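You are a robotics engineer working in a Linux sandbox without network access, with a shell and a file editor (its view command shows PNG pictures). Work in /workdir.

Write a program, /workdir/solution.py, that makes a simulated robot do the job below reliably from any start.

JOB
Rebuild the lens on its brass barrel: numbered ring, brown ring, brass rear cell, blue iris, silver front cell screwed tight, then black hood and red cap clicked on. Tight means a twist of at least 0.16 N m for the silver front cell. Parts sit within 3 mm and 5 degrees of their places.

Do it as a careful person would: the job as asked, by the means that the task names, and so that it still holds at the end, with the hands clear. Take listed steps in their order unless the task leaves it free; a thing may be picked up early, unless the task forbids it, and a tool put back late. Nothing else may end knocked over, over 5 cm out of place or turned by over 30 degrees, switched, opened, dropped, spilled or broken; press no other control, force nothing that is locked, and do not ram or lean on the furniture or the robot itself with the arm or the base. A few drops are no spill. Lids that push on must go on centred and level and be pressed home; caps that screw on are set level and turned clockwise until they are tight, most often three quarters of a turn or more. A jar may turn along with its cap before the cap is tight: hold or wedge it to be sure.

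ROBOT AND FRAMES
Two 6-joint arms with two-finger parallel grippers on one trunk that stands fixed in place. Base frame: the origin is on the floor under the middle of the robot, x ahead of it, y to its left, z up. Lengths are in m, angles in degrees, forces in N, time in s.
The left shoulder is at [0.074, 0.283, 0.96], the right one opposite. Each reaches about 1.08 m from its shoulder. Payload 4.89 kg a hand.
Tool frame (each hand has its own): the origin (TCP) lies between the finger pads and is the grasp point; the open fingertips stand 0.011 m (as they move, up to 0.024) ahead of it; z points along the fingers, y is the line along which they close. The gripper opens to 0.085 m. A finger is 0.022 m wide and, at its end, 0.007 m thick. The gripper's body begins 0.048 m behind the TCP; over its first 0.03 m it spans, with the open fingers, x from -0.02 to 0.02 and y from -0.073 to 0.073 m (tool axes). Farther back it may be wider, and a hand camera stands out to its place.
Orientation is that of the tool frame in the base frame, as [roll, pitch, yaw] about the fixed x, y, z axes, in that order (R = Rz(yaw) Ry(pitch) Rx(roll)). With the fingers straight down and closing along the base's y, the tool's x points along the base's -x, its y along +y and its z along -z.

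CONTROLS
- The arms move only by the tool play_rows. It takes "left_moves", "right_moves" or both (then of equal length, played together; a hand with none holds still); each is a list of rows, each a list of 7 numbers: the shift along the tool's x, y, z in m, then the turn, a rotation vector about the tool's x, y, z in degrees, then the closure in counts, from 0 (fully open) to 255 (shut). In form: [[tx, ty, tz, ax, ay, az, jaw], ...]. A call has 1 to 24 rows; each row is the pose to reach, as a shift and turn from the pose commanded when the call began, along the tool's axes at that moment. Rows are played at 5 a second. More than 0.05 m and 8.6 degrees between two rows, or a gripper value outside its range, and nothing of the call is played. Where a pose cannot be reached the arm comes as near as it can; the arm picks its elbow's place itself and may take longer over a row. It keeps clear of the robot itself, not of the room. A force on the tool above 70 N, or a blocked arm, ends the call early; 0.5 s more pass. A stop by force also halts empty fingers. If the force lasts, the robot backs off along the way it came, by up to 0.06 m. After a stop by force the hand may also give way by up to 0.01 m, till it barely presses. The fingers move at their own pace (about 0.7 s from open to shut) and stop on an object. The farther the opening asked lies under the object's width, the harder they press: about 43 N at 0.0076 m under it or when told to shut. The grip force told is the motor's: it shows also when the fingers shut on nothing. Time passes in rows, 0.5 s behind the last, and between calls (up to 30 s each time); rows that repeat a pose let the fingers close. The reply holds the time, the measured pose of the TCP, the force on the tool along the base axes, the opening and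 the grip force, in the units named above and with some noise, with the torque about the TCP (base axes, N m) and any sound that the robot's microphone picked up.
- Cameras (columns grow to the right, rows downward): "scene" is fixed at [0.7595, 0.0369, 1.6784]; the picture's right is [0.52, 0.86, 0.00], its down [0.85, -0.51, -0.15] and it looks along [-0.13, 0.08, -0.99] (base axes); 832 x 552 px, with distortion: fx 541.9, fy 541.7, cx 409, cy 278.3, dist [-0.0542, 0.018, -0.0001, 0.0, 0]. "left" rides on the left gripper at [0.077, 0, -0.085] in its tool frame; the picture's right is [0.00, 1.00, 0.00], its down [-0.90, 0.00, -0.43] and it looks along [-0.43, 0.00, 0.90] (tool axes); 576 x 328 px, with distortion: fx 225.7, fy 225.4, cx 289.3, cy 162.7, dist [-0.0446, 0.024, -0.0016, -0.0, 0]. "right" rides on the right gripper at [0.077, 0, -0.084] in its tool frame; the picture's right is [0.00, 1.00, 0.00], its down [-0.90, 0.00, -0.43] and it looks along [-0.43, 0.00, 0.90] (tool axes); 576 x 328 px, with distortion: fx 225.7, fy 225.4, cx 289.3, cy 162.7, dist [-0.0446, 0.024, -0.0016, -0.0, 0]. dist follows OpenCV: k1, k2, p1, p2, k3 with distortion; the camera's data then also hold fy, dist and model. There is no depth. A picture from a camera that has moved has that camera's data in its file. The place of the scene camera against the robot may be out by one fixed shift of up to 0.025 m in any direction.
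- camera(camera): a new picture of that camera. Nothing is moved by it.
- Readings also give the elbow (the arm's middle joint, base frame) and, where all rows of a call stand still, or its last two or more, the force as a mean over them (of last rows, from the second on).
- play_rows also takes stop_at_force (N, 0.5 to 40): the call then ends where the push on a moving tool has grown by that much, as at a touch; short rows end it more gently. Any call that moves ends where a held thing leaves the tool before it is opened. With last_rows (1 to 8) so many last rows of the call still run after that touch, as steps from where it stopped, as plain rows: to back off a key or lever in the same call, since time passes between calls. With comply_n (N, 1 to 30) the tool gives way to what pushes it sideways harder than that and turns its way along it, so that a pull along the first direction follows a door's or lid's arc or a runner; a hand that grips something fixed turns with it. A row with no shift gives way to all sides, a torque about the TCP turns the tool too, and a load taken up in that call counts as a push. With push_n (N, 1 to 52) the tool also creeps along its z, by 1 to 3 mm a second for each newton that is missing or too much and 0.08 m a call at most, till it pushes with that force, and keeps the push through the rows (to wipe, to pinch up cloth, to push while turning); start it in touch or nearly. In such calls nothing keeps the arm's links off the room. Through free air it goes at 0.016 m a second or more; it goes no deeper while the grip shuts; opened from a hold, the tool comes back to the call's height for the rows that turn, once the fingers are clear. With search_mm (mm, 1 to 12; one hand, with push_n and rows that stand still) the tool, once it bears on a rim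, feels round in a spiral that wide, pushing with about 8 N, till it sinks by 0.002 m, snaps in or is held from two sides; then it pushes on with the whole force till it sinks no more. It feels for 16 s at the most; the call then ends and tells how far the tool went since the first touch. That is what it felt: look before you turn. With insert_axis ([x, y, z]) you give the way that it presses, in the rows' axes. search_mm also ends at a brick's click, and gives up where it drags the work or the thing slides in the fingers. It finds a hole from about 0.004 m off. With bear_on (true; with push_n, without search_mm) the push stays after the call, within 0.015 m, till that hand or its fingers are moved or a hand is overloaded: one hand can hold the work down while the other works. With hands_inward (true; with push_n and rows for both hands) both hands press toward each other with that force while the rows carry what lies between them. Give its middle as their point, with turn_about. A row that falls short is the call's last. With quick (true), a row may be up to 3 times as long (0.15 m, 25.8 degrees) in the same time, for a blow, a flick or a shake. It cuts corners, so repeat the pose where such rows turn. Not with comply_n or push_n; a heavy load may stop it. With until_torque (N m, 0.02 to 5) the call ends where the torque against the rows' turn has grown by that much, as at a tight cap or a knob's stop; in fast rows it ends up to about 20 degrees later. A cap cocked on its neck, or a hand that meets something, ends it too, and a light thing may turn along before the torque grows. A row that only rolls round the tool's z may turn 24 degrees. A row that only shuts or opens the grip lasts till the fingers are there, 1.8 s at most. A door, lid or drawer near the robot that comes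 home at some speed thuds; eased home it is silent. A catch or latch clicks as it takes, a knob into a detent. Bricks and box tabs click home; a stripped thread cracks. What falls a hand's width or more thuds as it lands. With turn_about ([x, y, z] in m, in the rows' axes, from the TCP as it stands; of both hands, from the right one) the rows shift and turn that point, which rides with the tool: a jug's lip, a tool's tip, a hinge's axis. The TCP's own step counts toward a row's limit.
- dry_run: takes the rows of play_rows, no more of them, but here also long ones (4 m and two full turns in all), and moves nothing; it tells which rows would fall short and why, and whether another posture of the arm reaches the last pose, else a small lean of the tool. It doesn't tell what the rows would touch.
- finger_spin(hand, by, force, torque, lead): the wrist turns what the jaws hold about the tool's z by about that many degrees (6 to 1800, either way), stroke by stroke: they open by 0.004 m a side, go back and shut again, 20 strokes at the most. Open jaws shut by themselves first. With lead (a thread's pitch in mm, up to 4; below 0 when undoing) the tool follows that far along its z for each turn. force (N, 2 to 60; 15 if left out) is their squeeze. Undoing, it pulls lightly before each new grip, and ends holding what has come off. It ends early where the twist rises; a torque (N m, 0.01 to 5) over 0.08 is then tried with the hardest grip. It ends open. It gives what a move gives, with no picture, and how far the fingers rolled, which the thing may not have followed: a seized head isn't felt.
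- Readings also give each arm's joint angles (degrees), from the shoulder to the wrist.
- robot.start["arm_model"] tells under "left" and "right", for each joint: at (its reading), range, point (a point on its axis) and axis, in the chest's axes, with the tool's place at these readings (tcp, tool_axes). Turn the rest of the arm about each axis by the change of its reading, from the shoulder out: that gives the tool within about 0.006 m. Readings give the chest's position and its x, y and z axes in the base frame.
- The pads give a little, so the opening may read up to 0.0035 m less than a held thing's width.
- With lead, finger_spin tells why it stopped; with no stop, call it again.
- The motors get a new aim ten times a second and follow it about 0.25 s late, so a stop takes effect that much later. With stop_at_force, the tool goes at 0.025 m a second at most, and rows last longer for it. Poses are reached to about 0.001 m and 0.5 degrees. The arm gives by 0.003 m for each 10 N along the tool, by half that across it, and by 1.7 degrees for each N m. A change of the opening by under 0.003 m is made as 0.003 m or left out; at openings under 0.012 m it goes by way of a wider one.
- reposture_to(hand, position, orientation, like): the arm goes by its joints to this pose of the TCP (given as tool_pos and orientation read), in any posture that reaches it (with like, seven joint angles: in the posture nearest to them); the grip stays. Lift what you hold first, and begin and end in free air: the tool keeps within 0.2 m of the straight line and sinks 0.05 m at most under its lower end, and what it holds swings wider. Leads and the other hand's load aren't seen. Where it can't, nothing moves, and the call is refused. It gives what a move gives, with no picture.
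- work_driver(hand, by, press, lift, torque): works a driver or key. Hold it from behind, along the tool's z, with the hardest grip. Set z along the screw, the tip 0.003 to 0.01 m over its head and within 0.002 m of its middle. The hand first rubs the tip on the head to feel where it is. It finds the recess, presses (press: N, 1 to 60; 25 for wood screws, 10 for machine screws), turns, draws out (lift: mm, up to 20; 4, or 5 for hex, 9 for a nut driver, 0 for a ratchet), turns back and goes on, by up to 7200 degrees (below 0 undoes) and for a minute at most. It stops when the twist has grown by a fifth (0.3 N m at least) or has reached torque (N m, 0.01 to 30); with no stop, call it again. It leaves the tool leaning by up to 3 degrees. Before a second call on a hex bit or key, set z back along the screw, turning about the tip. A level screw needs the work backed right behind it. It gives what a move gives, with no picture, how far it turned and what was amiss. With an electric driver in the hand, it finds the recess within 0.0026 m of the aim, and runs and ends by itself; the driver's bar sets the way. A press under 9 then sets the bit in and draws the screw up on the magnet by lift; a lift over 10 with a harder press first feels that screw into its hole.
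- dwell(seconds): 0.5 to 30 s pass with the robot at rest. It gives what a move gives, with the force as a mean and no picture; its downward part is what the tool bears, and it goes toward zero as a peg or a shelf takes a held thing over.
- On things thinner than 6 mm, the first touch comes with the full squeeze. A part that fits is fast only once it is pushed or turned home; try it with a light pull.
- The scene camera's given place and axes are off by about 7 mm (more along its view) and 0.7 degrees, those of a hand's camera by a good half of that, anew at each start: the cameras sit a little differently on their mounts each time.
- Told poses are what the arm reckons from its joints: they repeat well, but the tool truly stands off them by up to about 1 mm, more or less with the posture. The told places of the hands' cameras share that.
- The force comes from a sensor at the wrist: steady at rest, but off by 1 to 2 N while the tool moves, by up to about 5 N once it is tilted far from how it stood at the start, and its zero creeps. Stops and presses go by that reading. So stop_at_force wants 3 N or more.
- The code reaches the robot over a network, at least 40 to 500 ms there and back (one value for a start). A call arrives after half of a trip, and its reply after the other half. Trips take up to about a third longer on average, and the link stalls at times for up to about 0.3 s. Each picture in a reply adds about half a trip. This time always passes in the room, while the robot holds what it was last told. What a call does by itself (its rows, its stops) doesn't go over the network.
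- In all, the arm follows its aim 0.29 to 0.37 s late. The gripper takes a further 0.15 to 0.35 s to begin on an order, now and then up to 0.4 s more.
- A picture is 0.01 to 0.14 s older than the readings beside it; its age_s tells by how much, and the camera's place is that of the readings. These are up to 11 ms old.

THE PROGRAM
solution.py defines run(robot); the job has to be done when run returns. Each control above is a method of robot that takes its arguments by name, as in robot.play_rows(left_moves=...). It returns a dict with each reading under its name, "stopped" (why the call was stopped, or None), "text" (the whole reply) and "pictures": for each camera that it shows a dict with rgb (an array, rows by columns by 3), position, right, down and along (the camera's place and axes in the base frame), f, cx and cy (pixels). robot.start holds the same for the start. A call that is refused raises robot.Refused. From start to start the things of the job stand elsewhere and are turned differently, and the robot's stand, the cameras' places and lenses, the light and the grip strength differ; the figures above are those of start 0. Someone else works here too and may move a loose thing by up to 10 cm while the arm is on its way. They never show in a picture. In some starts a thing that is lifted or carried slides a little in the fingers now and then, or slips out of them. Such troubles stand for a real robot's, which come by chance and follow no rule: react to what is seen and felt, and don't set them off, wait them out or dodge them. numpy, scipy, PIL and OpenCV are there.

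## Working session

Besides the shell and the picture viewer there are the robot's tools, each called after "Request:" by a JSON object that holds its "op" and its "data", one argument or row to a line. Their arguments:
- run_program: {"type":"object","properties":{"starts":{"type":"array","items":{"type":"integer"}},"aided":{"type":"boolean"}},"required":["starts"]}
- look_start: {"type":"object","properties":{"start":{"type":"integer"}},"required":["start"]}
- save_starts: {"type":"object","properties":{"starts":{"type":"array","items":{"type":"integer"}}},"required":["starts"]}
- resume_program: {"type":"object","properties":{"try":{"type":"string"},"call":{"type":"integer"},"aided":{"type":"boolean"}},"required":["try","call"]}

Start 0 reads:
time_s: 0.0
left_tool_pos: [0.6472, 0.3451, 1.0582]
left_orientation: [-180.0, 0.0, -179.9]
left_wrist_force: [0.0, 0.0, 0.0]
left_moment: [0.0, 0.0, 0.0]
left_grip_width: 0.0852
left_grasp_force: 0.1
left_joint angles: [-5.8, 12.5, 0.0, 88.5, 101.0, 90.0, -5.8]
left_elbow: [0.1519, 0.4219, 1.375]
right_tool_pos: [0.5494, -0.1135, 1.0185]
right_orientation: [-180.0, 0.0, 180.0]
right_wrist_force: [0.0, 0.0, 0.0]
right_moment: [0.0, 0.0, 0.0]
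right_grip_width: 0.0852
right_grasp_force: 0.1
right_joint angles: [18.6, 11.8, 0.0, 95.4, 107.2, 90.0, 18.6]
right_elbow: [0.1399, -0.386, 1.3761]
chest position: [-0.0, 0.0, 0.96]
chest axes: [[1.0, 0.0004, 0.0], [-0.0004, 1.0, 0.0], [0.0, 0.0, 1.0]]
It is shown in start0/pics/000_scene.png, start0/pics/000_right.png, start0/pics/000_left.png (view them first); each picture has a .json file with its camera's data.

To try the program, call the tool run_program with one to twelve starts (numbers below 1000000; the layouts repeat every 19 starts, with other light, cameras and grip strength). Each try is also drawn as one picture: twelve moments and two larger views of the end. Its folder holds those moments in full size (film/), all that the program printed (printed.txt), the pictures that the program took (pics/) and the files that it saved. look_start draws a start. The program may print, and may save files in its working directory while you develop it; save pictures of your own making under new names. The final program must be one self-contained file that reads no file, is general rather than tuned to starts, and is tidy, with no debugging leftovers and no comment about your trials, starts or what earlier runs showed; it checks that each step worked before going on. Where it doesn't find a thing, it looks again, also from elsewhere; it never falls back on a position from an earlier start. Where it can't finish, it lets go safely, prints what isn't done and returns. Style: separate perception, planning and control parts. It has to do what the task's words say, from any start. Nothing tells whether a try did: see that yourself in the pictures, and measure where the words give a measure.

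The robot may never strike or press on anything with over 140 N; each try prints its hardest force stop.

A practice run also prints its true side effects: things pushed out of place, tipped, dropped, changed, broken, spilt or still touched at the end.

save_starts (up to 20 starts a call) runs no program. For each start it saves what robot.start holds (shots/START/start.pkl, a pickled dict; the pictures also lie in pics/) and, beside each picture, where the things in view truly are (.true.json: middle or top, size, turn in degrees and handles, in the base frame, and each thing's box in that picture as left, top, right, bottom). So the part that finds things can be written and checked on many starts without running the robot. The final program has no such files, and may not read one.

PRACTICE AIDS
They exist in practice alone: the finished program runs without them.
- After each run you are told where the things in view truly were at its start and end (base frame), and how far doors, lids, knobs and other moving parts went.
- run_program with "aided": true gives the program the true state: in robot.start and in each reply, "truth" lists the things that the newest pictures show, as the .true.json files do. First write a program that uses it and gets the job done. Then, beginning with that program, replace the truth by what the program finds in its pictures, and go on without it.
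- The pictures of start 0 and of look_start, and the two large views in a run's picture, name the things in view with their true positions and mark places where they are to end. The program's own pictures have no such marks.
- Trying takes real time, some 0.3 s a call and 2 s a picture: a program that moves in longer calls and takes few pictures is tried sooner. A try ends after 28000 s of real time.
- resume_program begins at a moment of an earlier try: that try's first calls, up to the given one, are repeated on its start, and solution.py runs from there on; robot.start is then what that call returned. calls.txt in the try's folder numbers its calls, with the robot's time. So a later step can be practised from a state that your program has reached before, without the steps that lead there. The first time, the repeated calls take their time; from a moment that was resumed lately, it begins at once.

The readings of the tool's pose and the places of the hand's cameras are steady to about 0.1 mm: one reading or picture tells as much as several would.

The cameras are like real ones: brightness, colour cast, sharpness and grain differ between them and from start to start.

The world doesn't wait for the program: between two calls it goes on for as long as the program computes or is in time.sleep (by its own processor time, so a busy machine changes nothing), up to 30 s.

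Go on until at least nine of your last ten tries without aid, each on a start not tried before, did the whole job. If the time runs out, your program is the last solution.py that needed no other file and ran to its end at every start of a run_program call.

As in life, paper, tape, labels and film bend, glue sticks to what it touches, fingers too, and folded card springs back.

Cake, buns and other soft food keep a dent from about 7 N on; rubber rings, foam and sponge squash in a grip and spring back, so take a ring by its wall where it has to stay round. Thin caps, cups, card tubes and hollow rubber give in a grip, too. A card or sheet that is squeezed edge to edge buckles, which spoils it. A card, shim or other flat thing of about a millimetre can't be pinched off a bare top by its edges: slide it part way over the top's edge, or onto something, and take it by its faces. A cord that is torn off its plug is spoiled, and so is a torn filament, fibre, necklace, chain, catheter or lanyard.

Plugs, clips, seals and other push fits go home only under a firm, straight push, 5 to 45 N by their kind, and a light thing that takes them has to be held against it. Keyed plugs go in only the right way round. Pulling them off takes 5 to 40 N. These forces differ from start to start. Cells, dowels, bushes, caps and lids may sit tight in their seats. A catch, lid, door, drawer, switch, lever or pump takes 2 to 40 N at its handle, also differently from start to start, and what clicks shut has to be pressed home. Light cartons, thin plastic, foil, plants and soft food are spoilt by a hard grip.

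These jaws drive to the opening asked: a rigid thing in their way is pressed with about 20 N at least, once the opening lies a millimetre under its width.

```bash
cd /workdir; ls -laR . | head -60; cat start0/pics/*.json; nproc; free -g; python3 -c "import sys, numpy, scipy, cv2, PIL; print(sys.version, numpy.__version__, scipy.__version__, cv2.__version__, PIL.__version__)"; pip list 2>/dev/null
```

```text
.:
total 16
drwxr-xr-x  4 agent agent 4096 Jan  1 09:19 .
drwxr-xr-x 22 root  root  4096 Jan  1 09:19 ..
drwxr-xr-x  2 agent agent 4096 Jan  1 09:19 pics
drwxr-xr-x  3 agent agent 4096 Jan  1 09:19 start0

./pics:
total 8
drwxr-xr-x 2 agent agent 4096 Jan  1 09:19 .
drwxr-xr-x 4 agent agent 4096 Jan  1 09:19 ..

./start0:
total 12
drwxr-xr-x 3 agent agent 4096 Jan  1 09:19 .
drwxr-xr-x 4 agent agent 4096 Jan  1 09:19 ..
drwxr-xr-x 2 agent agent 4096 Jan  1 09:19 pics

./start0/pics:
total 1144
drwxr-xr-x 2 agent agent   4096 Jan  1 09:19 .
drwxr-xr-x 3 agent agent   4096 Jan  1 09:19 ..
-rw-r--r-- 1 agent agent    269 Jan  1  1970 000_left.json
-rw-r--r-- 1 agent agent 305030 Jan  1  1970 000_left.png
-rw-r--r-- 1 agent agent    272 Jan  1  1970 000_right.json
-rw-r--r-- 1 agent agent 274257 Jan  1  1970 000_right.png
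-rw-r--r-- 1 agent agent    270 Jan  1  1970 000_scene.json
-rw-r--r-- 1 agent agent 566771 Jan  1  1970 000_scene.png
{"position": [0.5706, 0.3457, 1.1433], "right": [-0.0019, 1.0, 0.0004], "down": [0.9019, 0.0015, 0.432], "along": [0.432, 0.0012, -0.9019], "f": 225.7, "cx": 289.3, "cy": 162.7, "fy": 225.4, "dist": [-0.0446, 0.024, -0.0016, -0.0, 0], "model": "radial", "age_s": 0.036}{"position": [0.4729, -0.1131, 1.1036], "right": [-0.0013, 1.0, 0.0012], "down": [0.9017, 0.0006, 0.4324], "along": [0.4324, 0.0017, -0.9017], "f": 225.7, "cx": 289.3, "cy": 162.7, "fy": 225.4, "dist": [-0.0446, 0.024, -0.0016, -0.0, 0], "model": "radial", "age_s": 0.029}{"position": [0.7595, 0.0369, 1.6784], "right": [0.515, 0.8572, 0.0], "down": [0.8475, -0.5092, -0.1498], "along": [-0.1284, 0.0772, -0.9887], "f": 541.9, "cx": 409.0, "cy": 278.3, "fy": 541.7, "dist": [-0.0542, 0.018, -0.0001, 0.0, 0], "model": "radial", "age_s": 0.04}2
               total        used        free      shared  buff/cache   available
Mem:               3           0           3           0           0           3
Swap:              0           0           0
3.13.15 (main, Aug  5 2026, 12:25:43) [GCC 15.3.0] 2.3.5 1.16.1 4.12.0 12.3.0
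```

View /workdir/start0/pics/000_scene.png

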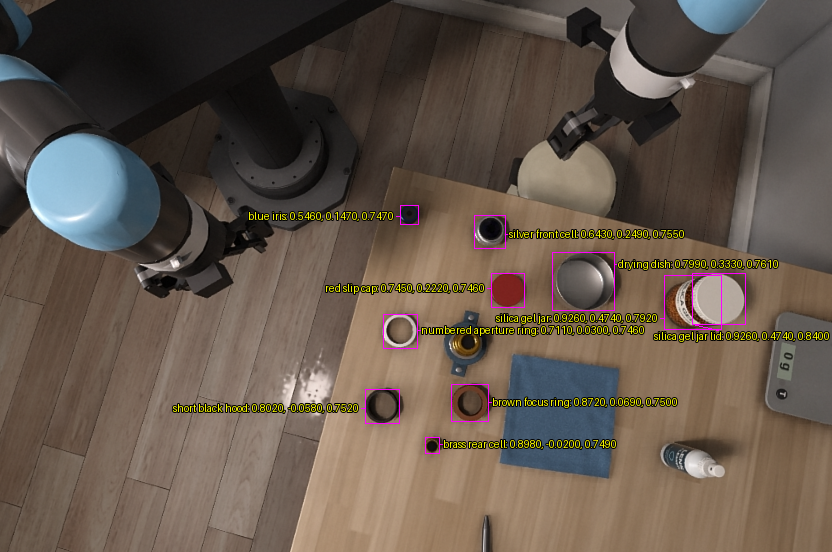

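View /workdir/start0/pics/000_right.png

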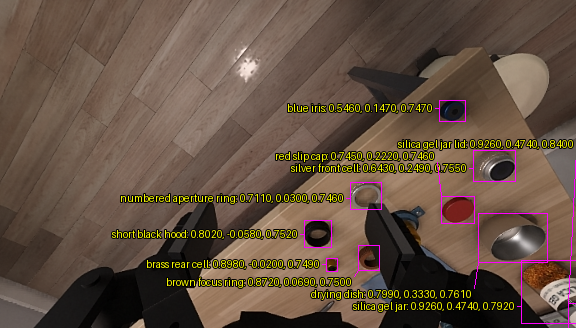

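View /workdir/start0/pics/000_left.png

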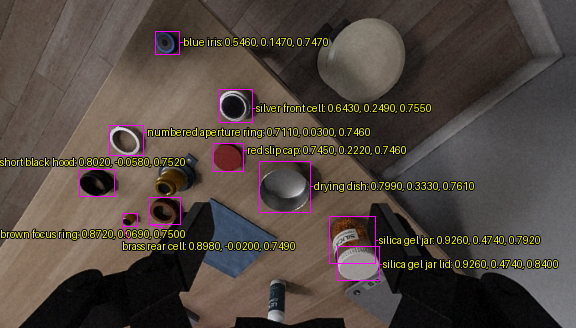

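Request:
{"op": "save_starts", "data": {
  "starts": [0,1,2,3,4,5,6,7,8,9,10,11,12,13,14,15,16,17,18]
}}

```text
shots/0: start.pkl, pics/000_scene.true.json, pics/000_right.true.json, pics/000_left.true.json
shots/1: start.pkl, pics/000_scene.true.json, pics/000_right.true.json, pics/000_left.true.json
shots/2: start.pkl, pics/000_scene.true.json, pics/000_right.true.json, pics/000_left.true.json
shots/3: start.pkl, pics/000_scene.true.json, pics/000_right.true.json, pics/000_left.true.json
shots/4: start.pkl, pics/000_scene.true.json, pics/000_right.true.json, pics/000_left.true.json
shots/5: start.pkl, pics/000_scene.true.json, pics/000_right.true.json, pics/000_left.true.json
shots/6: start.pkl, pics/000_scene.true.json, pics/000_right.true.json, pics/000_left.true.json
shots/7: start.pkl, pics/000_scene.true.json, pics/000_right.true.json, pics/000_left.true.json
shots/8: start.pkl, pics/000_scene.true.json, pics/000_right.true.json, pics/000_left.true.json
shots/9: start.pkl, pics/000_scene.true.json, pics/000_right.true.json, pics/000_left.true.json
shots/10: start.pkl, pics/000_scene.true.json, pics/000_right.true.json, pics/000_left.true.json
shots/11: start.pkl, pics/000_scene.true.json, pics/000_right.true.json, pics/000_left.true.json
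shots/12: start.pkl, pics/000_scene.true.json, pics/000_right.true.json, pics/000_left.true.json
shots/13: start.pkl, pics/000_scene.true.json, pics/000_right.true.json, pics/000_left.true.json
shots/14: start.pkl, pics/000_scene.true.json, pics/000_right.true.json, pics/000_left.true.json
shots/15: start.pkl, pics/000_scene.true.json, pics/000_right.true.json, pics/000_left.true.json
shots/16: start.pkl, pics/000_scene.true.json, pics/000_right.true.json, pics/000_left.true.json
shots/17: start.pkl, pics/000_scene.true.json, pics/000_right.true.json, pics/000_left.true.json
shots/18: start.pkl, pics/000_scene.true.json, pics/000_right.true.json, pics/000_left.true.json
```

```bash
cd /workdir; ls -R shots/0; cat shots/0/pics/000_scene.true.json; echo; python3 -c "
import pickle
d=pickle.load(open('shots/0/start.pkl','rb'))
for k,v in d.items():
    if k=='pictures':
        for c,p in v.items(): print(c,{a:(b if a!='rgb' else b.shape) for a,b in p.items()})
    else: print(k,':',v)
"
```

```text
shots/0:
pics
start.pkl

shots/0/pics:
000_left.json
000_left.png
000_left.true.json
000_right.json
000_right.png
000_right.true.json
000_scene.json
000_scene.png
000_scene.true.json
{"time_s": 0.0, "things": [{"name": "numbered aperture ring", "centre": [0.711, 0.03, 0.746], "size": [0.056, 0.056, 0.012], "yaw": -18.0, "tilt": 0, "foot_top_z": [0.74, 0.752], "box": [383, 314, 417, 348]}, {"name": "brown focus ring", "centre": [0.872, 0.069, 0.75], "size": [0.056, 0.056, 0.02], "yaw": -27.0, "tilt": 0, "foot_top_z": [0.74, 0.76], "box": [451, 384, 488, 421]}, {"name": "brass rear cell", "centre": [0.898, -0.02, 0.749], "size": [0.022, 0.022, 0.019], "yaw": -135.0, "tilt": 0, "foot_top_z": [0.74, 0.759], "box": [425, 437, 439, 453]}, {"name": "blue iris", "centre": [0.546, 0.147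, 0.747], "size": [0.031, 0.031, 0.014], "yaw": -65.0, "tilt": 0, "foot_top_z": [0.74, 0.754], "box": [400, 205, 418, 224]}, {"name": "silver front cell", "centre": [0.643, 0.249, 0.755], "size": [0.052, 0.052, 0.03], "yaw": -147.0, "tilt": 0, "foot_top_z": [0.74, 0.77], "box": [474, 215, 505, 248]}, {"name": "short black hood", "centre": [0.802, -0.058, 0.752], "size": [0.055, 0.055, 0.024], "yaw": -38.0, "tilt": 0, "foot_top_z": [0.74, 0.764], "box": [365, 389, 399, 423]}, {"name": "red slip cap", "centre": [0.745, 0.222, 0.746], "size": [0.056, 0.056, 0.012], "yaw": -57.0, "tilt": 0, "foot_top_z": [0.74, 0.751], "box": [491, 273, 524, 307]}, {"name": "drying dish", "centre": [0.799, 0.333, 0.761], "size": [0.096, 0.094, 0.042], "yaw": -45.0, "tilt": 0, "foot_top_z": [0.74, 0.782], "box": [552, 252, 614, 310]}, {"name": "silica gel jar lid", "centre": [0.926, 0.474, 0.84], "size": [0.078, 0.078, 0.014], "yaw": -30.0, "tilt": 0, "foot_top_z": [0.833, 0.847], "box": [692, 273, 745, 324]}, {"name": "silica gel jar", "centre": [0.926, 0.474, 0.792], "size": [0.08, 0.08, 0.104], "yaw": -30.0, "tilt": 0, "foot_top_z": [0.74, 0.844], "box": [664, 275, 721, 329]}]}
stopped : None
text : time_s: 0.0
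left_tool_pos: [0.6472, 0.3451, 1.0582]
left_orientation: [-180.0, 0.0, -179.9]
left_wrist_force: [0.0, 0.0, 0.0]
left_moment: [0.0, 0.0, 0.0]
left_grip_width: 0.0852
left_grasp_force: 0.1
left_joint angles: [-5.8, 12.5, 0.0, 88.5, 101.0, 90.0, -5.8]
left_elbow: [0.1519, 0.4219, 1.375]
right_tool_pos: [0.5494, -0.1135, 1.0185]
right_orientation: [-180.0, 0.0, 180.0]
right_wrist_force: [0.0, 0.0, 0.0]
right_moment: [0.0, 0.0, 0.0]
right_grip_width: 0.0852
right_grasp_force: 0.1
right_joint angles: [18.6, 11.8, 0.0, 95.4, 107.2, 90.0, 18.6]
right_elbow: [0.1399, -0.386, 1.3761]
chest position: [-0.0, 0.0, 0.96]
chest axes: [[1.0, 0.0004, 0.0], [-0.0004, 1.0, 0.0], [0.0, 0.0, 1.0]]
time_s : 0.0
left_tool_pos : [0.6472, 0.3451, 1.0582]
left_orientation : [-180.0, 0.0, -179.9]
left_wrist_force : [0.0, 0.0, 0.0]
left_moment : [0.0, 0.0, 0.0]
left_grip_width : 0.0852
left_grasp_force : 0.1
left_joint angles : [-5.8, 12.5, 0.0, 88.5, 101.0, 90.0, -5.8]
left_elbow : [0.1519, 0.4219, 1.375]
right_tool_pos : [0.5494, -0.1135, 1.0185]
right_orientation : [-180.0, 0.0, 180.0]
right_wrist_force : [0.0, 0.0, 0.0]
right_moment : [0.0, 0.0, 0.0]
right_grip_width : 0.0852
right_grasp_force : 0.1
right_joint angles : [18.6, 11.8, 0.0, 95.4, 107.2, 90.0, 18.6]
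right_elbow : [0.1399, -0.386, 1.3761]
chest position : [-0.0, 0.0, 0.96]
chest axes : [[1.0, 0.0004, 0.0], [-0.0004, 1.0, 0.0], [0.0, 0.0, 1.0]]
scene {'position': array([0.7595, 0.0369, 1.6784]), 'right': array([0.515 , 0.8572, 0.    ]), 'down': array([ 0.8475, -0.5092, -0.1498]), 'along': array([-0.1284,  0.0772, -0.9887]), 'f': 541.9, 'cx': 409.0, 'cy': 278.3, 'fy': 541.7, 'dist': array([-0.0542,  0.018 , -0.0001,  0.    ,  0.    ]), 'model': 'radial', 'age_s': 0.04, 'rgb': (552, 832, 3)}
right {'position': array([ 0.4729, -0.1131,  1.1036]), 'right': array([-0.0013,  1.    ,  0.0012]), 'down': array([9.017e-01, 6.000e-04, 4.324e-01]), 'along': array([ 0.4324,  0.0017, -0.9017]), 'f': 225.7, 'cx': 289.3, 'cy': 162.7, 'fy': 225.4, 'dist': array([-0.0446,  0.024 , -0.0016, -0.    ,  0.    ]), 'model': 'radial', 'age_s': 0.029, 'rgb': (328, 576, 3)}
left {'position': array([0.5706, 0.3457, 1.1433]), 'right': array([-1.9e-03,  1.0e+00,  4.0e-04]), 'down': array([0.9019, 0.0015, 0.432 ]), 'along': array([ 0.432 ,  0.0012, -0.9019]), 'f': 225.7, 'cx': 289.3, 'cy': 162.7, 'fy': 225.4, 'dist': array([-0.0446,  0.024 , -0.0016, -0.    ,  0.    ]), 'model': 'radial', 'age_s': 0.036, 'rgb': (328, 576, 3)}
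arm_model : {'left': {'at': [-5.82, 12.51, 0.0, 88.47, 100.99, 89.98, -5.78], 'range': [[-170.0, 170.0], [-95.0, 112.0], [0.0, 0.0], [2.0, 164.0], [-66.0, 273.0], [-170.0, 170.0], [-175.0, 175.0]], 'point': [[0.06, 0.42, 0.0], [0.074, 0.2827, 0.0], [0.074, 0.2827, 0.0], [0.1523, 0.4224, 0.4149], [0.5351, 0.4614, 0.3402], [0.548, 0.3351, 0.3402], [0.6475, 0.3452, 0.2403]], 'axis': [[0.0, 0.0, -1.0], [-0.1015, 0.9948, 0.0], [0.0, 0.0, 0.0], [-0.1015, 0.9948, 0.0], [0.1015, -0.9948, 0.0], [0.9948, 0.1015, 0.0002], [-0.0002, 0.0003, 1.0]], 'slides': [False, False, False, False, False, False, False], 'tcp': [0.6476, 0.3451, 0.0982], 'tool_axes': [[-1.0, -0.0007, -0.0002], [-0.0007, 1.0, -0.0003], [0.0002, -0.0003, -1.0]]}, 'right': {'at': [18.61, 11.77, 0.0, 95.37, 107.16, 89.97, 18.6], 'range': [[-170.0, 170.0], [-95.0, 112.0], [0.0, 0.0], [2.0, 164.0], [-66.0, 273.0], [-170.0, 170.0], [-175.0, 175.0]], 'point': [[0.06, -0.42, 0.0], [0.016, -0.2892, 0.0], [0.016, -0.2892, 0.0], [0.1399, -0.3857, 0.4161], [0.4949, -0.2661, 0.3006], [0.4544, -0.1458, 0.3006], [0.5492, -0.1138, 0.2006]], 'axis': [[0.0, 0.0, 1.0], [-0.3192, 0.9477, 0.0], [0.0, 0.0, 0.0], [-0.3192, 0.9477, 0.0], [0.3192, -0.9477, 0.0], [-0.9477, -0.3192, -0.0005], [0.0002, 0.0007, -1.0]], 'slides': [False, False, False, False, False, False, False], 'tcp': [0.5492, -0.1137, 0.0586], 'tool_axes': [[-1.0, -0.0002, -0.0002], [-0.0002, 1.0, 0.0007], [0.0002, 0.0007, -1.0]]}}
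```

```bash
cd /workdir; python3 -c "
import json,glob,pickle
import numpy as np
for s in range(19):
    things={}
    for c in ['scene','left','right']:
        for t in json.load(open(f'shots/{s}/pics/000_{c}.true.json'))['things']:
            things.setdefault(t['name'],[t,[]])[1].append(c[0])
    d=pickle.load(open(f'shots/{s}/start.pkl','rb'))
    print('---',s,d['left_tool_pos'],d['right_tool_pos'],d['chest position'],d['chest axes'][0],d['pictures']['scene']['position'],d['pictures']['scene']['along'])
    for n,(t,c) in things.items():
        if 'silica' in n: continue
        print('   ',n,t['centre'],t['size'],t['yaw'],t['tilt'],t['foot_top_z'],''.join(c))
"
python3 -c "
from PIL import Image
ims=[Image.open(f'/workdir/shots/{s}/pics/000_scene.png') for s in range(19)]
print([i.size for i in ims])
for k in range(0,19,4):
    W=Image.new('RGB',(832*2,552*2))
    for i,im in enumerate(ims[k:k+4]): W.paste(im,((i%2)*832,(i//2)*552))
    W.save(f'/tmp/m{k//4}.png')
"
```

```text
--- 0 [0.6472, 0.3451, 1.0582] [0.5494, -0.1135, 1.0185] [-0.0, 0.0, 0.96] [1.0, 0.0004, 0.0] [0.7595 0.0369 1.6784] [-0.1284  0.0772 -0.9887]
    numbered aperture ring [0.711, 0.03, 0.746] [0.056, 0.056, 0.012] -18.0 0 [0.74, 0.752] slr
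    brown focus ring [0.872, 0.069, 0.75] [0.056, 0.056, 0.02] -27.0 0 [0.74, 0.76] slr
    brass rear cell [0.898, -0.02, 0.749] [0.022, 0.022, 0.019] -135.0 0 [0.74, 0.759] slr
    blue iris [0.546, 0.147, 0.747] [0.031, 0.031, 0.014] -65.0 0 [0.74, 0.754] slr
    silver front cell [0.643, 0.249, 0.755] [0.052, 0.052, 0.03] -147.0 0 [0.74, 0.77] slr
    short black hood [0.802, -0.058, 0.752] [0.055, 0.055, 0.024] -38.0 0 [0.74, 0.764] slr
    red slip cap [0.745, 0.222, 0.746] [0.056, 0.056, 0.012] -57.0 0 [0.74, 0.751] slr
    drying dish [0.799, 0.333, 0.761] [0.096, 0.094, 0.042] -45.0 0 [0.74, 0.782] slr
--- 1 [0.546, 0.3286, 1.0134] [0.5867, -0.2021, 1.0381] [0.0002, 0.0, 0.9601] [1.0, 0.0, 0.0] [ 0.8857 -0.047   1.6771] [-0.2724  0.094  -0.9576]
    numbered aperture ring [0.702, -0.058, 0.746] [0.056, 0.056, 0.012] -81.0 0 [0.74, 0.752] slr
    brown focus ring [0.851, -0.035, 0.75] [0.056, 0.056, 0.02] -42.0 0 [0.74, 0.76] slr
    brass rear cell [0.916, -0.138, 0.749] [0.022, 0.022, 0.019] 142.0 0 [0.74, 0.759] slr
    blue iris [0.546, 0.102, 0.747] [0.031, 0.031, 0.014] -64.0 0 [0.74, 0.754] slr
    silver front cell [0.646, 0.194, 0.755] [0.052, 0.052, 0.03] 142.0 0 [0.74, 0.77] slr
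    short black hood [0.76, -0.129, 0.752] [0.055, 0.055, 0.024] -50.0 0 [0.74, 0.764] slr
    red slip cap [0.687, 0.122, 0.746] [0.056, 0.056, 0.012] -31.0 0 [0.74, 0.751] slr
    drying dish [0.799, 0.262, 0.761] [0.096, 0.094, 0.042] -45.0 0 [0.74, 0.782] slr
--- 2 [0.5457, 0.2913, 1.0624] [0.6607, -0.2177, 1.0539] [-0.0001, 0.0, 0.9603] [1.0, 0.0004, 0.0] [ 0.8456 -0.0628  1.6699] [-0.2541  0.0894 -0.963 ]
    numbered aperture ring [0.637, 0.022, 0.746] [0.056, 0.056, 0.012] -38.0 0 [0.74, 0.752] slr
    brown focus ring [0.875, -0.043, 0.75] [0.056, 0.056, 0.02] 65.0 0 [0.74, 0.76] slr
    brass rear cell [0.879, -0.157, 0.749] [0.022, 0.022, 0.019] -40.0 0 [0.74, 0.759] slr
    blue iris [0.575, 0.091, 0.747] [0.031, 0.031, 0.014] -20.0 0 [0.74, 0.754] slr
    silver front cell [0.644, 0.203, 0.755] [0.052, 0.052, 0.03] -44.0 0 [0.74, 0.77] slr
    short black hood [0.745, -0.107, 0.752] [0.055, 0.055, 0.024] -45.0 0 [0.74, 0.764] slr
    red slip cap [0.759, 0.144, 0.746] [0.056, 0.056, 0.012] 151.0 0 [0.74, 0.751] slr
    drying dish [0.799, 0.262, 0.761] [0.096, 0.094, 0.042] -45.0 0 [0.74, 0.782] slr
--- 3 [0.5492, 0.3476, 1.0381] [0.5418, -0.1401, 1.0025] [-0.0, 0.0, 0.9599] [1.0, 0.0, 0.0] [ 0.8521 -0.0812  1.648 ] [-0.3307  0.1567 -0.9306]
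    numbered aperture ring [0.521, 0.109, 0.746] [0.056, 0.056, 0.012] -47.0 0 [0.74, 0.752] slr
    brown focus ring [0.588, 0.019, 0.75] [0.056, 0.056, 0.02] 11.0 0 [0.74, 0.76] slr
    brass rear cell [0.791, -0.17, 0.749] [0.022, 0.022, 0.019] -10.0 0 [0.74, 0.759] slr
    blue iris [0.49, 0.176, 0.747] [0.031, 0.031, 0.014] -43.0 0 [0.74, 0.754] slr
    silver front cell [0.557, 0.239, 0.755] [0.052, 0.052, 0.03] -15.0 0 [0.74, 0.77] slr
    short black hood [0.663, -0.029, 0.752] [0.055, 0.055, 0.024] -35.0 0 [0.74, 0.764] slr
    red slip cap [0.604, 0.158, 0.746] [0.056, 0.056, 0.012] -47.0 0 [0.74, 0.751] slr
    drying dish [0.693, 0.297, 0.761] [0.096, 0.094, 0.042] -45.0 0 [0.74, 0.782] slr
--- 4 [0.585, 0.4204, 1.0696] [0.5368, -0.1626, 1.0523] [-0.0, 0.0, 0.9599] [1.0, 0.0, 0.0] [ 0.7895 -0.1     1.7733] [-0.0156  0.1848 -0.9826]
    numbered aperture ring [0.744, 0.082, 0.746] [0.056, 0.056, 0.012] 161.0 0 [0.74, 0.752] slr
    brown focus ring [0.811, 0.009, 0.75] [0.056, 0.056, 0.02] -60.0 0 [0.74, 0.76] slr
    brass rear cell [1.05, -0.131, 0.749] [0.022, 0.022, 0.019] 54.0 0 [0.74, 0.759] slr
    blue iris [0.66, 0.143, 0.747] [0.031, 0.031, 0.014] -40.0 0 [0.74, 0.754] slr
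    silver front cell [0.705, 0.255, 0.755] [0.052, 0.052, 0.03] 20.0 0 [0.74, 0.77] slr
    short black hood [0.952, 0.066, 0.752] [0.055, 0.055, 0.024] 92.0 0 [0.74, 0.764] slr
    red slip cap [0.806, 0.233, 0.746] [0.056, 0.056, 0.012] -41.0 0 [0.74, 0.751] slr
    drying dish [0.87, 0.332, 0.761] [0.096, 0.094, 0.042] -45.0 0 [0.74, 0.782] slr
--- 5 [0.525, 0.1962, 1.0984] [0.6061, -0.2881, 1.0742] [-0.0002, 0.0001, 0.9601] [1.0, 0.0004, 0.0] [ 0.4987 -0.0383  1.7048] [ 0.0516  0.0332 -0.9981]
    numbered aperture ring [0.57, -0.013, 0.746] [0.056, 0.056, 0.012] -59.0 0 [0.74, 0.752] slr
    brown focus ring [0.637, -0.11, 0.75] [0.056, 0.056, 0.02] -66.0 0 [0.74, 0.76] slr
    brass rear cell [0.769, -0.123, 0.749] [0.022, 0.022, 0.019] -81.0 0 [0.74, 0.759] slr
    blue iris [0.491, 0.023, 0.747] [0.031, 0.031, 0.014] -72.0 0 [0.74, 0.754] slr
    silver front cell [0.562, 0.116, 0.755] [0.052, 0.052, 0.03] -29.0 0 [0.74, 0.77] slr
    short black hood [0.807, -0.185, 0.752] [0.055, 0.055, 0.024] -36.0 0 [0.74, 0.764] slr
    red slip cap [0.629, 0.053, 0.746] [0.056, 0.056, 0.012] -50.0 0 [0.74, 0.751] slr
    drying dish [0.728, 0.191, 0.761] [0.096, 0.094, 0.042] -45.0 0 [0.74, 0.782] slr
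--- 6 [0.592, 0.3144, 1.0228] [0.6255, -0.1908, 1.0126] [-0.0001, -0.0, 0.9599] [1.0, 0.0, 0.0] [ 0.7687 -0.0018  1.6907] [-0.1891  0.0078 -0.9819]
    numbered aperture ring [0.589, 0.012, 0.746] [0.056, 0.056, 0.012] -34.0 0 [0.74, 0.752] slr
    brown focus ring [0.877, -0.064, 0.75] [0.056, 0.056, 0.02] -24.0 0 [0.74, 0.76] slr
    brass rear cell [0.877, -0.164, 0.749] [0.022, 0.022, 0.019] -48.0 0 [0.74, 0.759] slr
    blue iris [0.54, 0.087, 0.747] [0.031, 0.031, 0.014] -40.0 0 [0.74, 0.754] slr
    silver front cell [0.638, 0.18, 0.755] [0.052, 0.052, 0.03] -52.0 0 [0.74, 0.77] slr
    short black hood [0.767, -0.143, 0.752] [0.055, 0.055, 0.024] -73.0 0 [0.74, 0.764] slr
    red slip cap [0.67, 0.1, 0.746] [0.056, 0.056, 0.012] -32.0 0 [0.74, 0.751] slr
    drying dish [0.764, 0.226, 0.761] [0.096, 0.094, 0.042] -45.0 0 [0.74, 0.782] slr
--- 7 [0.4939, 0.2647, 1.1048] [0.5433, -0.1378, 1.0286] [-0.0002, -0.0001, 0.9599] [1.0, 0.0, 0.0] [0.7057 0.0242 1.6616] [-0.2387  0.0361 -0.9704]
    numbered aperture ring [0.537, 0.047, 0.746] [0.056, 0.056, 0.012] -31.0 0 [0.74, 0.752] slr
    brown focus ring [0.742, 0.0, 0.75] [0.056, 0.056, 0.02] -22.0 0 [0.74, 0.76] slr
    brass rear cell [0.681, -0.177, 0.749] [0.022, 0.022, 0.019] 146.0 0 [0.74, 0.759] slr
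    blue iris [0.462, 0.105, 0.747] [0.031, 0.031, 0.014] -72.0 0 [0.74, 0.754] slr
    silver front cell [0.523, 0.189, 0.755] [0.052, 0.052, 0.03] -44.0 0 [0.74, 0.77] slr
    short black hood [0.602, -0.078, 0.752] [0.055, 0.055, 0.024] -46.0 0 [0.74, 0.764] slr
    red slip cap [0.59, 0.131, 0.746] [0.056, 0.056, 0.012] -56.0 0 [0.74, 0.751] slr
    drying dish [0.658, 0.262, 0.761] [0.096, 0.094, 0.042] -45.0 0 [0.74, 0.782] slr
--- 8 [0.6876, 0.4055, 1.0341] [0.6414, -0.2122, 1.0323] [-0.0002, 0.0001, 0.96] [1.0, 0.0, 0.0] [0.4027 0.1333 1.6738] [ 0.2789 -0.0435 -0.9593]
    numbered aperture ring [0.567, 0.015, 0.746] [0.056, 0.056, 0.012] -52.0 0 [0.74, 0.752] slr
    brown focus ring [0.664, -0.033, 0.75] [0.056, 0.056, 0.02] -104.0 0 [0.74, 0.76] slr
    brass rear cell [0.82, -0.216, 0.749] [0.022, 0.022, 0.019] -50.0 0 [0.74, 0.759] slr
    blue iris [0.57, 0.109, 0.747] [0.031, 0.031, 0.014] -23.0 0 [0.74, 0.754] slr
    silver front cell [0.597, 0.188, 0.755] [0.052, 0.052, 0.03] -47.0 0 [0.74, 0.77] slr
    short black hood [0.772, -0.082, 0.752] [0.055, 0.055, 0.024] -8.0 0 [0.74, 0.764] slr
    red slip cap [0.656, 0.126, 0.746] [0.056, 0.056, 0.012] -52.0 0 [0.74, 0.751] slr
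    drying dish [0.728, 0.262, 0.761] [0.096, 0.094, 0.042] -45.0 0 [0.74, 0.782] slr
[(832, 552), (832, 552), (832, 552), (832, 552), (832, 552), (832, 552), (832, 552), (832, 552), (832, 552), (832, 552), (832, 552), (832, 552), (832, 552), (832, 552), (832, 552), (832, 552), (832, 552), (832, 552), (832, 552)]Traceback (most recent call last):
  File "<string>", line 13, in <module>
    print('   ',n,t['centre'],t['size'],t['yaw'],t['tilt'],t['foot_top_z'],''.join(c))
                              ~^^^^^^^^
KeyError: 'size'
```

```bash
cd /workdir; python3 -c "
import json,glob,pickle
import numpy as np
for s in range(9,19):
    things={}
    for c in ['scene','left','right']:
        for t in json.load(open(f'shots/{s}/pics/000_{c}.true.json'))['things']:
            things.setdefault(t['name'],[t,[]])[1].append(c[0])
    d=pickle.load(open(f'shots/{s}/start.pkl','rb'))
    print('---',s,d['left_tool_pos'],d['right_tool_pos'],d['pictures']['scene']['position'],d['pictures']['scene']['along'])
    for n,(t,c) in things.items():
        if 'silica' in n: continue
        if 'size' not in t: print('    ',t); continue
        print('   ',n,t['centre'],t['foot_top_z'],''.join(c))
"
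```

```text
--- 9 [0.6638, 0.4329, 1.0971] [0.648, -0.2228, 1.0322] [ 0.4489 -0.197   1.6931] [ 0.2404  0.3929 -0.8876]
    numbered aperture ring [0.484, 0.058, 0.746] [0.74, 0.752] slr
    brown focus ring [0.783, -0.042, 0.75] [0.74, 0.76] slr
    brass rear cell [0.876, -0.135, 0.749] [0.74, 0.759] slr
    blue iris [0.479, 0.157, 0.747] [0.74, 0.754] slr
    silver front cell [0.528, 0.222, 0.755] [0.74, 0.77] slr
    short black hood [0.652, -0.062, 0.752] [0.74, 0.764] slr
    red slip cap [0.591, 0.138, 0.746] [0.74, 0.751] slr
    drying dish [0.658, 0.262, 0.761] [0.74, 0.782] slr
     {'name': 'lens cleaner pump head', 'centre': [0.976, 0.24, 0.875], 'handles': [[0.976, 0.24, 0.883]], 'moves': 'slides', 'axis': [0.0, 0.0, -1.0], 'now': -0.0, 'shut_open': [0.0, 0.005], 'box': [533, 167, 545, 179]}
--- 10 [0.5663, 0.2017, 1.025] [0.6344, -0.2935, 1.0911] [ 0.4151 -0.1198  1.6867] [ 0.3301  0.1437 -0.9329]
    numbered aperture ring [0.709, -0.063, 0.746] [0.74, 0.752] slr
    brown focus ring [0.872, -0.034, 0.75] [0.74, 0.76] slr
    brass rear cell [0.939, -0.13, 0.749] [0.74, 0.759] slr
    blue iris [0.637, 0.035, 0.747] [0.74, 0.754] slr
    silver front cell [0.635, 0.173, 0.755] [0.74, 0.77] slr
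    short black hood [0.839, -0.14, 0.752] [0.74, 0.764] slr
    red slip cap [0.756, 0.127, 0.746] [0.74, 0.751] slr
    drying dish [0.799, 0.262, 0.761] [0.74, 0.782] slr
--- 11 [0.6783, 0.2886, 1.0683] [0.5227, -0.2022, 1.0991] [ 0.5829 -0.0491  1.6969] [ 0.0837  0.1076 -0.9907]
    numbered aperture ring [0.582, -0.042, 0.746] [0.74, 0.752] slr
    brown focus ring [0.822, -0.138, 0.75] [0.74, 0.76] slr
    brass rear cell [0.807, -0.221, 0.749] [0.74, 0.759] slr
    blue iris [0.544, 0.019, 0.747] [0.74, 0.754] slr
    silver front cell [0.604, 0.153, 0.755] [0.74, 0.77] slr
    short black hood [0.646, -0.136, 0.752] [0.74, 0.764] slr
    red slip cap [0.643, 0.081, 0.746] [0.74, 0.751] slr
    drying dish [0.728, 0.191, 0.761] [0.74, 0.782] slr
     {'name': 'lens cleaner pump head', 'centre': [1.047, 0.17, 0.875], 'handles': [[1.047, 0.17, 0.883]], 'moves': 'slides', 'axis': [0.0, 0.0, -1.0], 'now': -0.0, 'shut_open': [0.0, 0.005], 'box': [556, 29, 571, 45]}
--- 12 [0.5308, 0.1798, 1.0293] [0.5112, -0.2305, 1.0156] [0.6609 0.0096 1.6943] [-0.1509 -0.0658 -0.9864]
    numbered aperture ring [0.556, -0.059, 0.746] [0.74, 0.752] slr
    brown focus ring [0.676, -0.082, 0.75] [0.74, 0.76] slr
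    brass rear cell [0.826, -0.149, 0.749] [0.74, 0.759] slr
    blue iris [0.516, 0.063, 0.747] [0.74, 0.754] slr
    silver front cell [0.599, 0.137, 0.755] [0.74, 0.77] slr
    short black hood [0.722, -0.155, 0.752] [0.74, 0.764] slr
    red slip cap [0.623, 0.032, 0.746] [0.74, 0.751] slr
    drying dish [0.728, 0.191, 0.761] [0.74, 0.782] slr
--- 13 [0.6358, 0.3903, 1.1074] [0.5992, -0.2326, 1.104] [0.4579 0.2433 1.6859] [ 0.1573 -0.2324 -0.9598]
    numbered aperture ring [0.53, 0.012, 0.746] [0.74, 0.752] slr
    brown focus ring [0.768, -0.028, 0.75] [0.74, 0.76] slr
    brass rear cell [0.762, -0.121, 0.749] [0.74, 0.759] slr
    blue iris [0.45, 0.116, 0.747] [0.74, 0.754] slr
    silver front cell [0.5, 0.182, 0.755] [0.74, 0.77] slr
    short black hood [0.614, -0.099, 0.752] [0.74, 0.764] slr
    red slip cap [0.607, 0.141, 0.746] [0.74, 0.751] slr
    drying dish [0.658, 0.262, 0.761] [0.74, 0.782] slr
     {'name': 'lens cleaner pump head', 'centre': [0.976, 0.24, 0.875], 'handles': [[0.976, 0.24, 0.883]], 'moves': 'slides', 'axis': [0.0, 0.0, -1.0], 'now': -0.0, 'shut_open': [0.0, 0.005], 'box': [126, 250, 142, 263]}
--- 14 [0.5255, 0.1948, 1.0561] [0.5852, -0.2416, 1.056] [ 0.8794 -0.0569  1.6798] [-0.3252 -0.0193 -0.9454]
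    numbered aperture ring [0.587, -0.061, 0.746] [0.74, 0.752] slr
    brown focus ring [0.835, -0.13, 0.75] [0.74, 0.76] slr
    brass rear cell [0.823, -0.301, 0.749] [0.74, 0.759] slr
    blue iris [0.474, -0.013, 0.747] [0.74, 0.754] slr
    silver front cell [0.57, 0.119, 0.755] [0.74, 0.77] slr
    short black hood [0.673, -0.108, 0.752] [0.74, 0.764] slr
    red slip cap [0.657, 0.063, 0.746] [0.74, 0.751] slr
    drying dish [0.728, 0.191, 0.761] [0.74, 0.782] slr
--- 15 [0.5152, 0.2207, 1.0685] [0.6358, -0.1987, 1.0249] [ 0.8793 -0.0455  1.6353] [-0.348   0.0794 -0.9341]
    numbered aperture ring [0.616, 0.105, 0.746] [0.74, 0.752] slr
    brown focus ring [0.781, -0.124, 0.75] [0.74, 0.76] slr
    brass rear cell [0.584, -0.176, 0.749] [0.74, 0.759] slr
    blue iris [0.665, 0.191, 0.747] [0.74, 0.754] slr
    silver front cell [0.741, 0.206, 0.755] [0.74, 0.77] slr
    short black hood [0.666, -0.12, 0.752] [0.74, 0.764] slr
    red slip cap [0.7, 0.121, 0.746] [0.74, 0.751] slr
    dust brush [0.85, -0.32, 0.756] [0.74, 0.771] slr
     {'name': 'lens cloth', 'centre': [0.915, -0.052, 0.743], 'corners': [[1.013, -0.132, 0.745], [0.995, 0.046, 0.743], [0.816, 0.027, 0.744], [0.835, -0.15, 0.743]], 'top_z': 0.746, 'own_corners': [[0.816, 0.027, 0.744], [0.835, -0.15, 0.743], [1.013, -0.132, 0.745], [0.995, 0.046, 0.743]], 'lies_open': 1.0, 'box': [323, 436, 493, 564]}
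--- 16 [0.6688, 0.3574, 1.0708] [0.5235, -0.199, 1.1019] [0.7742 0.2062 1.6952] [-0.1968 -0.2887 -0.937 ]
    numbered aperture ring [0.713, -0.06, 0.746] [0.74, 0.752] slr
    brown focus ring [0.942, -0.066, 0.75] [0.74, 0.76] slr
    brass rear cell [0.836, -0.226, 0.749] [0.74, 0.759] slr
    blue iris [0.585, 0.042, 0.747] [0.74, 0.754] slr
    silver front cell [0.637, 0.183, 0.755] [0.74, 0.77] slr
    short black hood [0.805, -0.143, 0.752] [0.74, 0.764] slr
    red slip cap [0.751, 0.146, 0.746] [0.74, 0.751] slr
    drying dish [0.799, 0.262, 0.761] [0.74, 0.782] slr
--- 17 [0.5492, 0.2711, 1.0134] [0.6154, -0.2017, 1.0701] [0.918  0.1417 1.6563] [-0.2622 -0.219  -0.9398]
    numbered aperture ring [0.697, -0.012, 0.746] [0.74, 0.752] slr
    brown focus ring [0.825, -0.149, 0.75] [0.74, 0.76] slr
    brass rear cell [0.836, -0.221, 0.749] [0.74, 0.759] slr
    blue iris [0.701, 0.135, 0.747] [0.74, 0.754] slr
    silver front cell [0.836, 0.173, 0.755] [0.74, 0.77] slr
    short black hood [0.67, -0.141, 0.752] [0.74, 0.764] slr
    red slip cap [0.788, 0.085, 0.746] [0.74, 0.751] slr
--- 18 [0.6439, 0.425, 1.0991] [0.5488, -0.1174, 1.0225] [0.8518 0.1374 1.7171] [-0.173   0.0587 -0.9832]
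    numbered aperture ring [0.718, 0.119, 0.746] [0.74, 0.752] slr
    brown focus ring [0.78, 0.01, 0.75] [0.74, 0.76] slr
    brass rear cell [0.847, -0.082, 0.749] [0.74, 0.759] slr
    blue iris [0.612, 0.139, 0.747] [0.74, 0.754] slr
    silver front cell [0.728, 0.247, 0.755] [0.74, 0.77] slr
    short black hood [0.967, 0.035, 0.752] [0.74, 0.764] slr
    red slip cap [0.8, 0.203, 0.746] [0.74, 0.751] slr
    drying dish [0.87, 0.332, 0.761] [0.74, 0.782] slr
```

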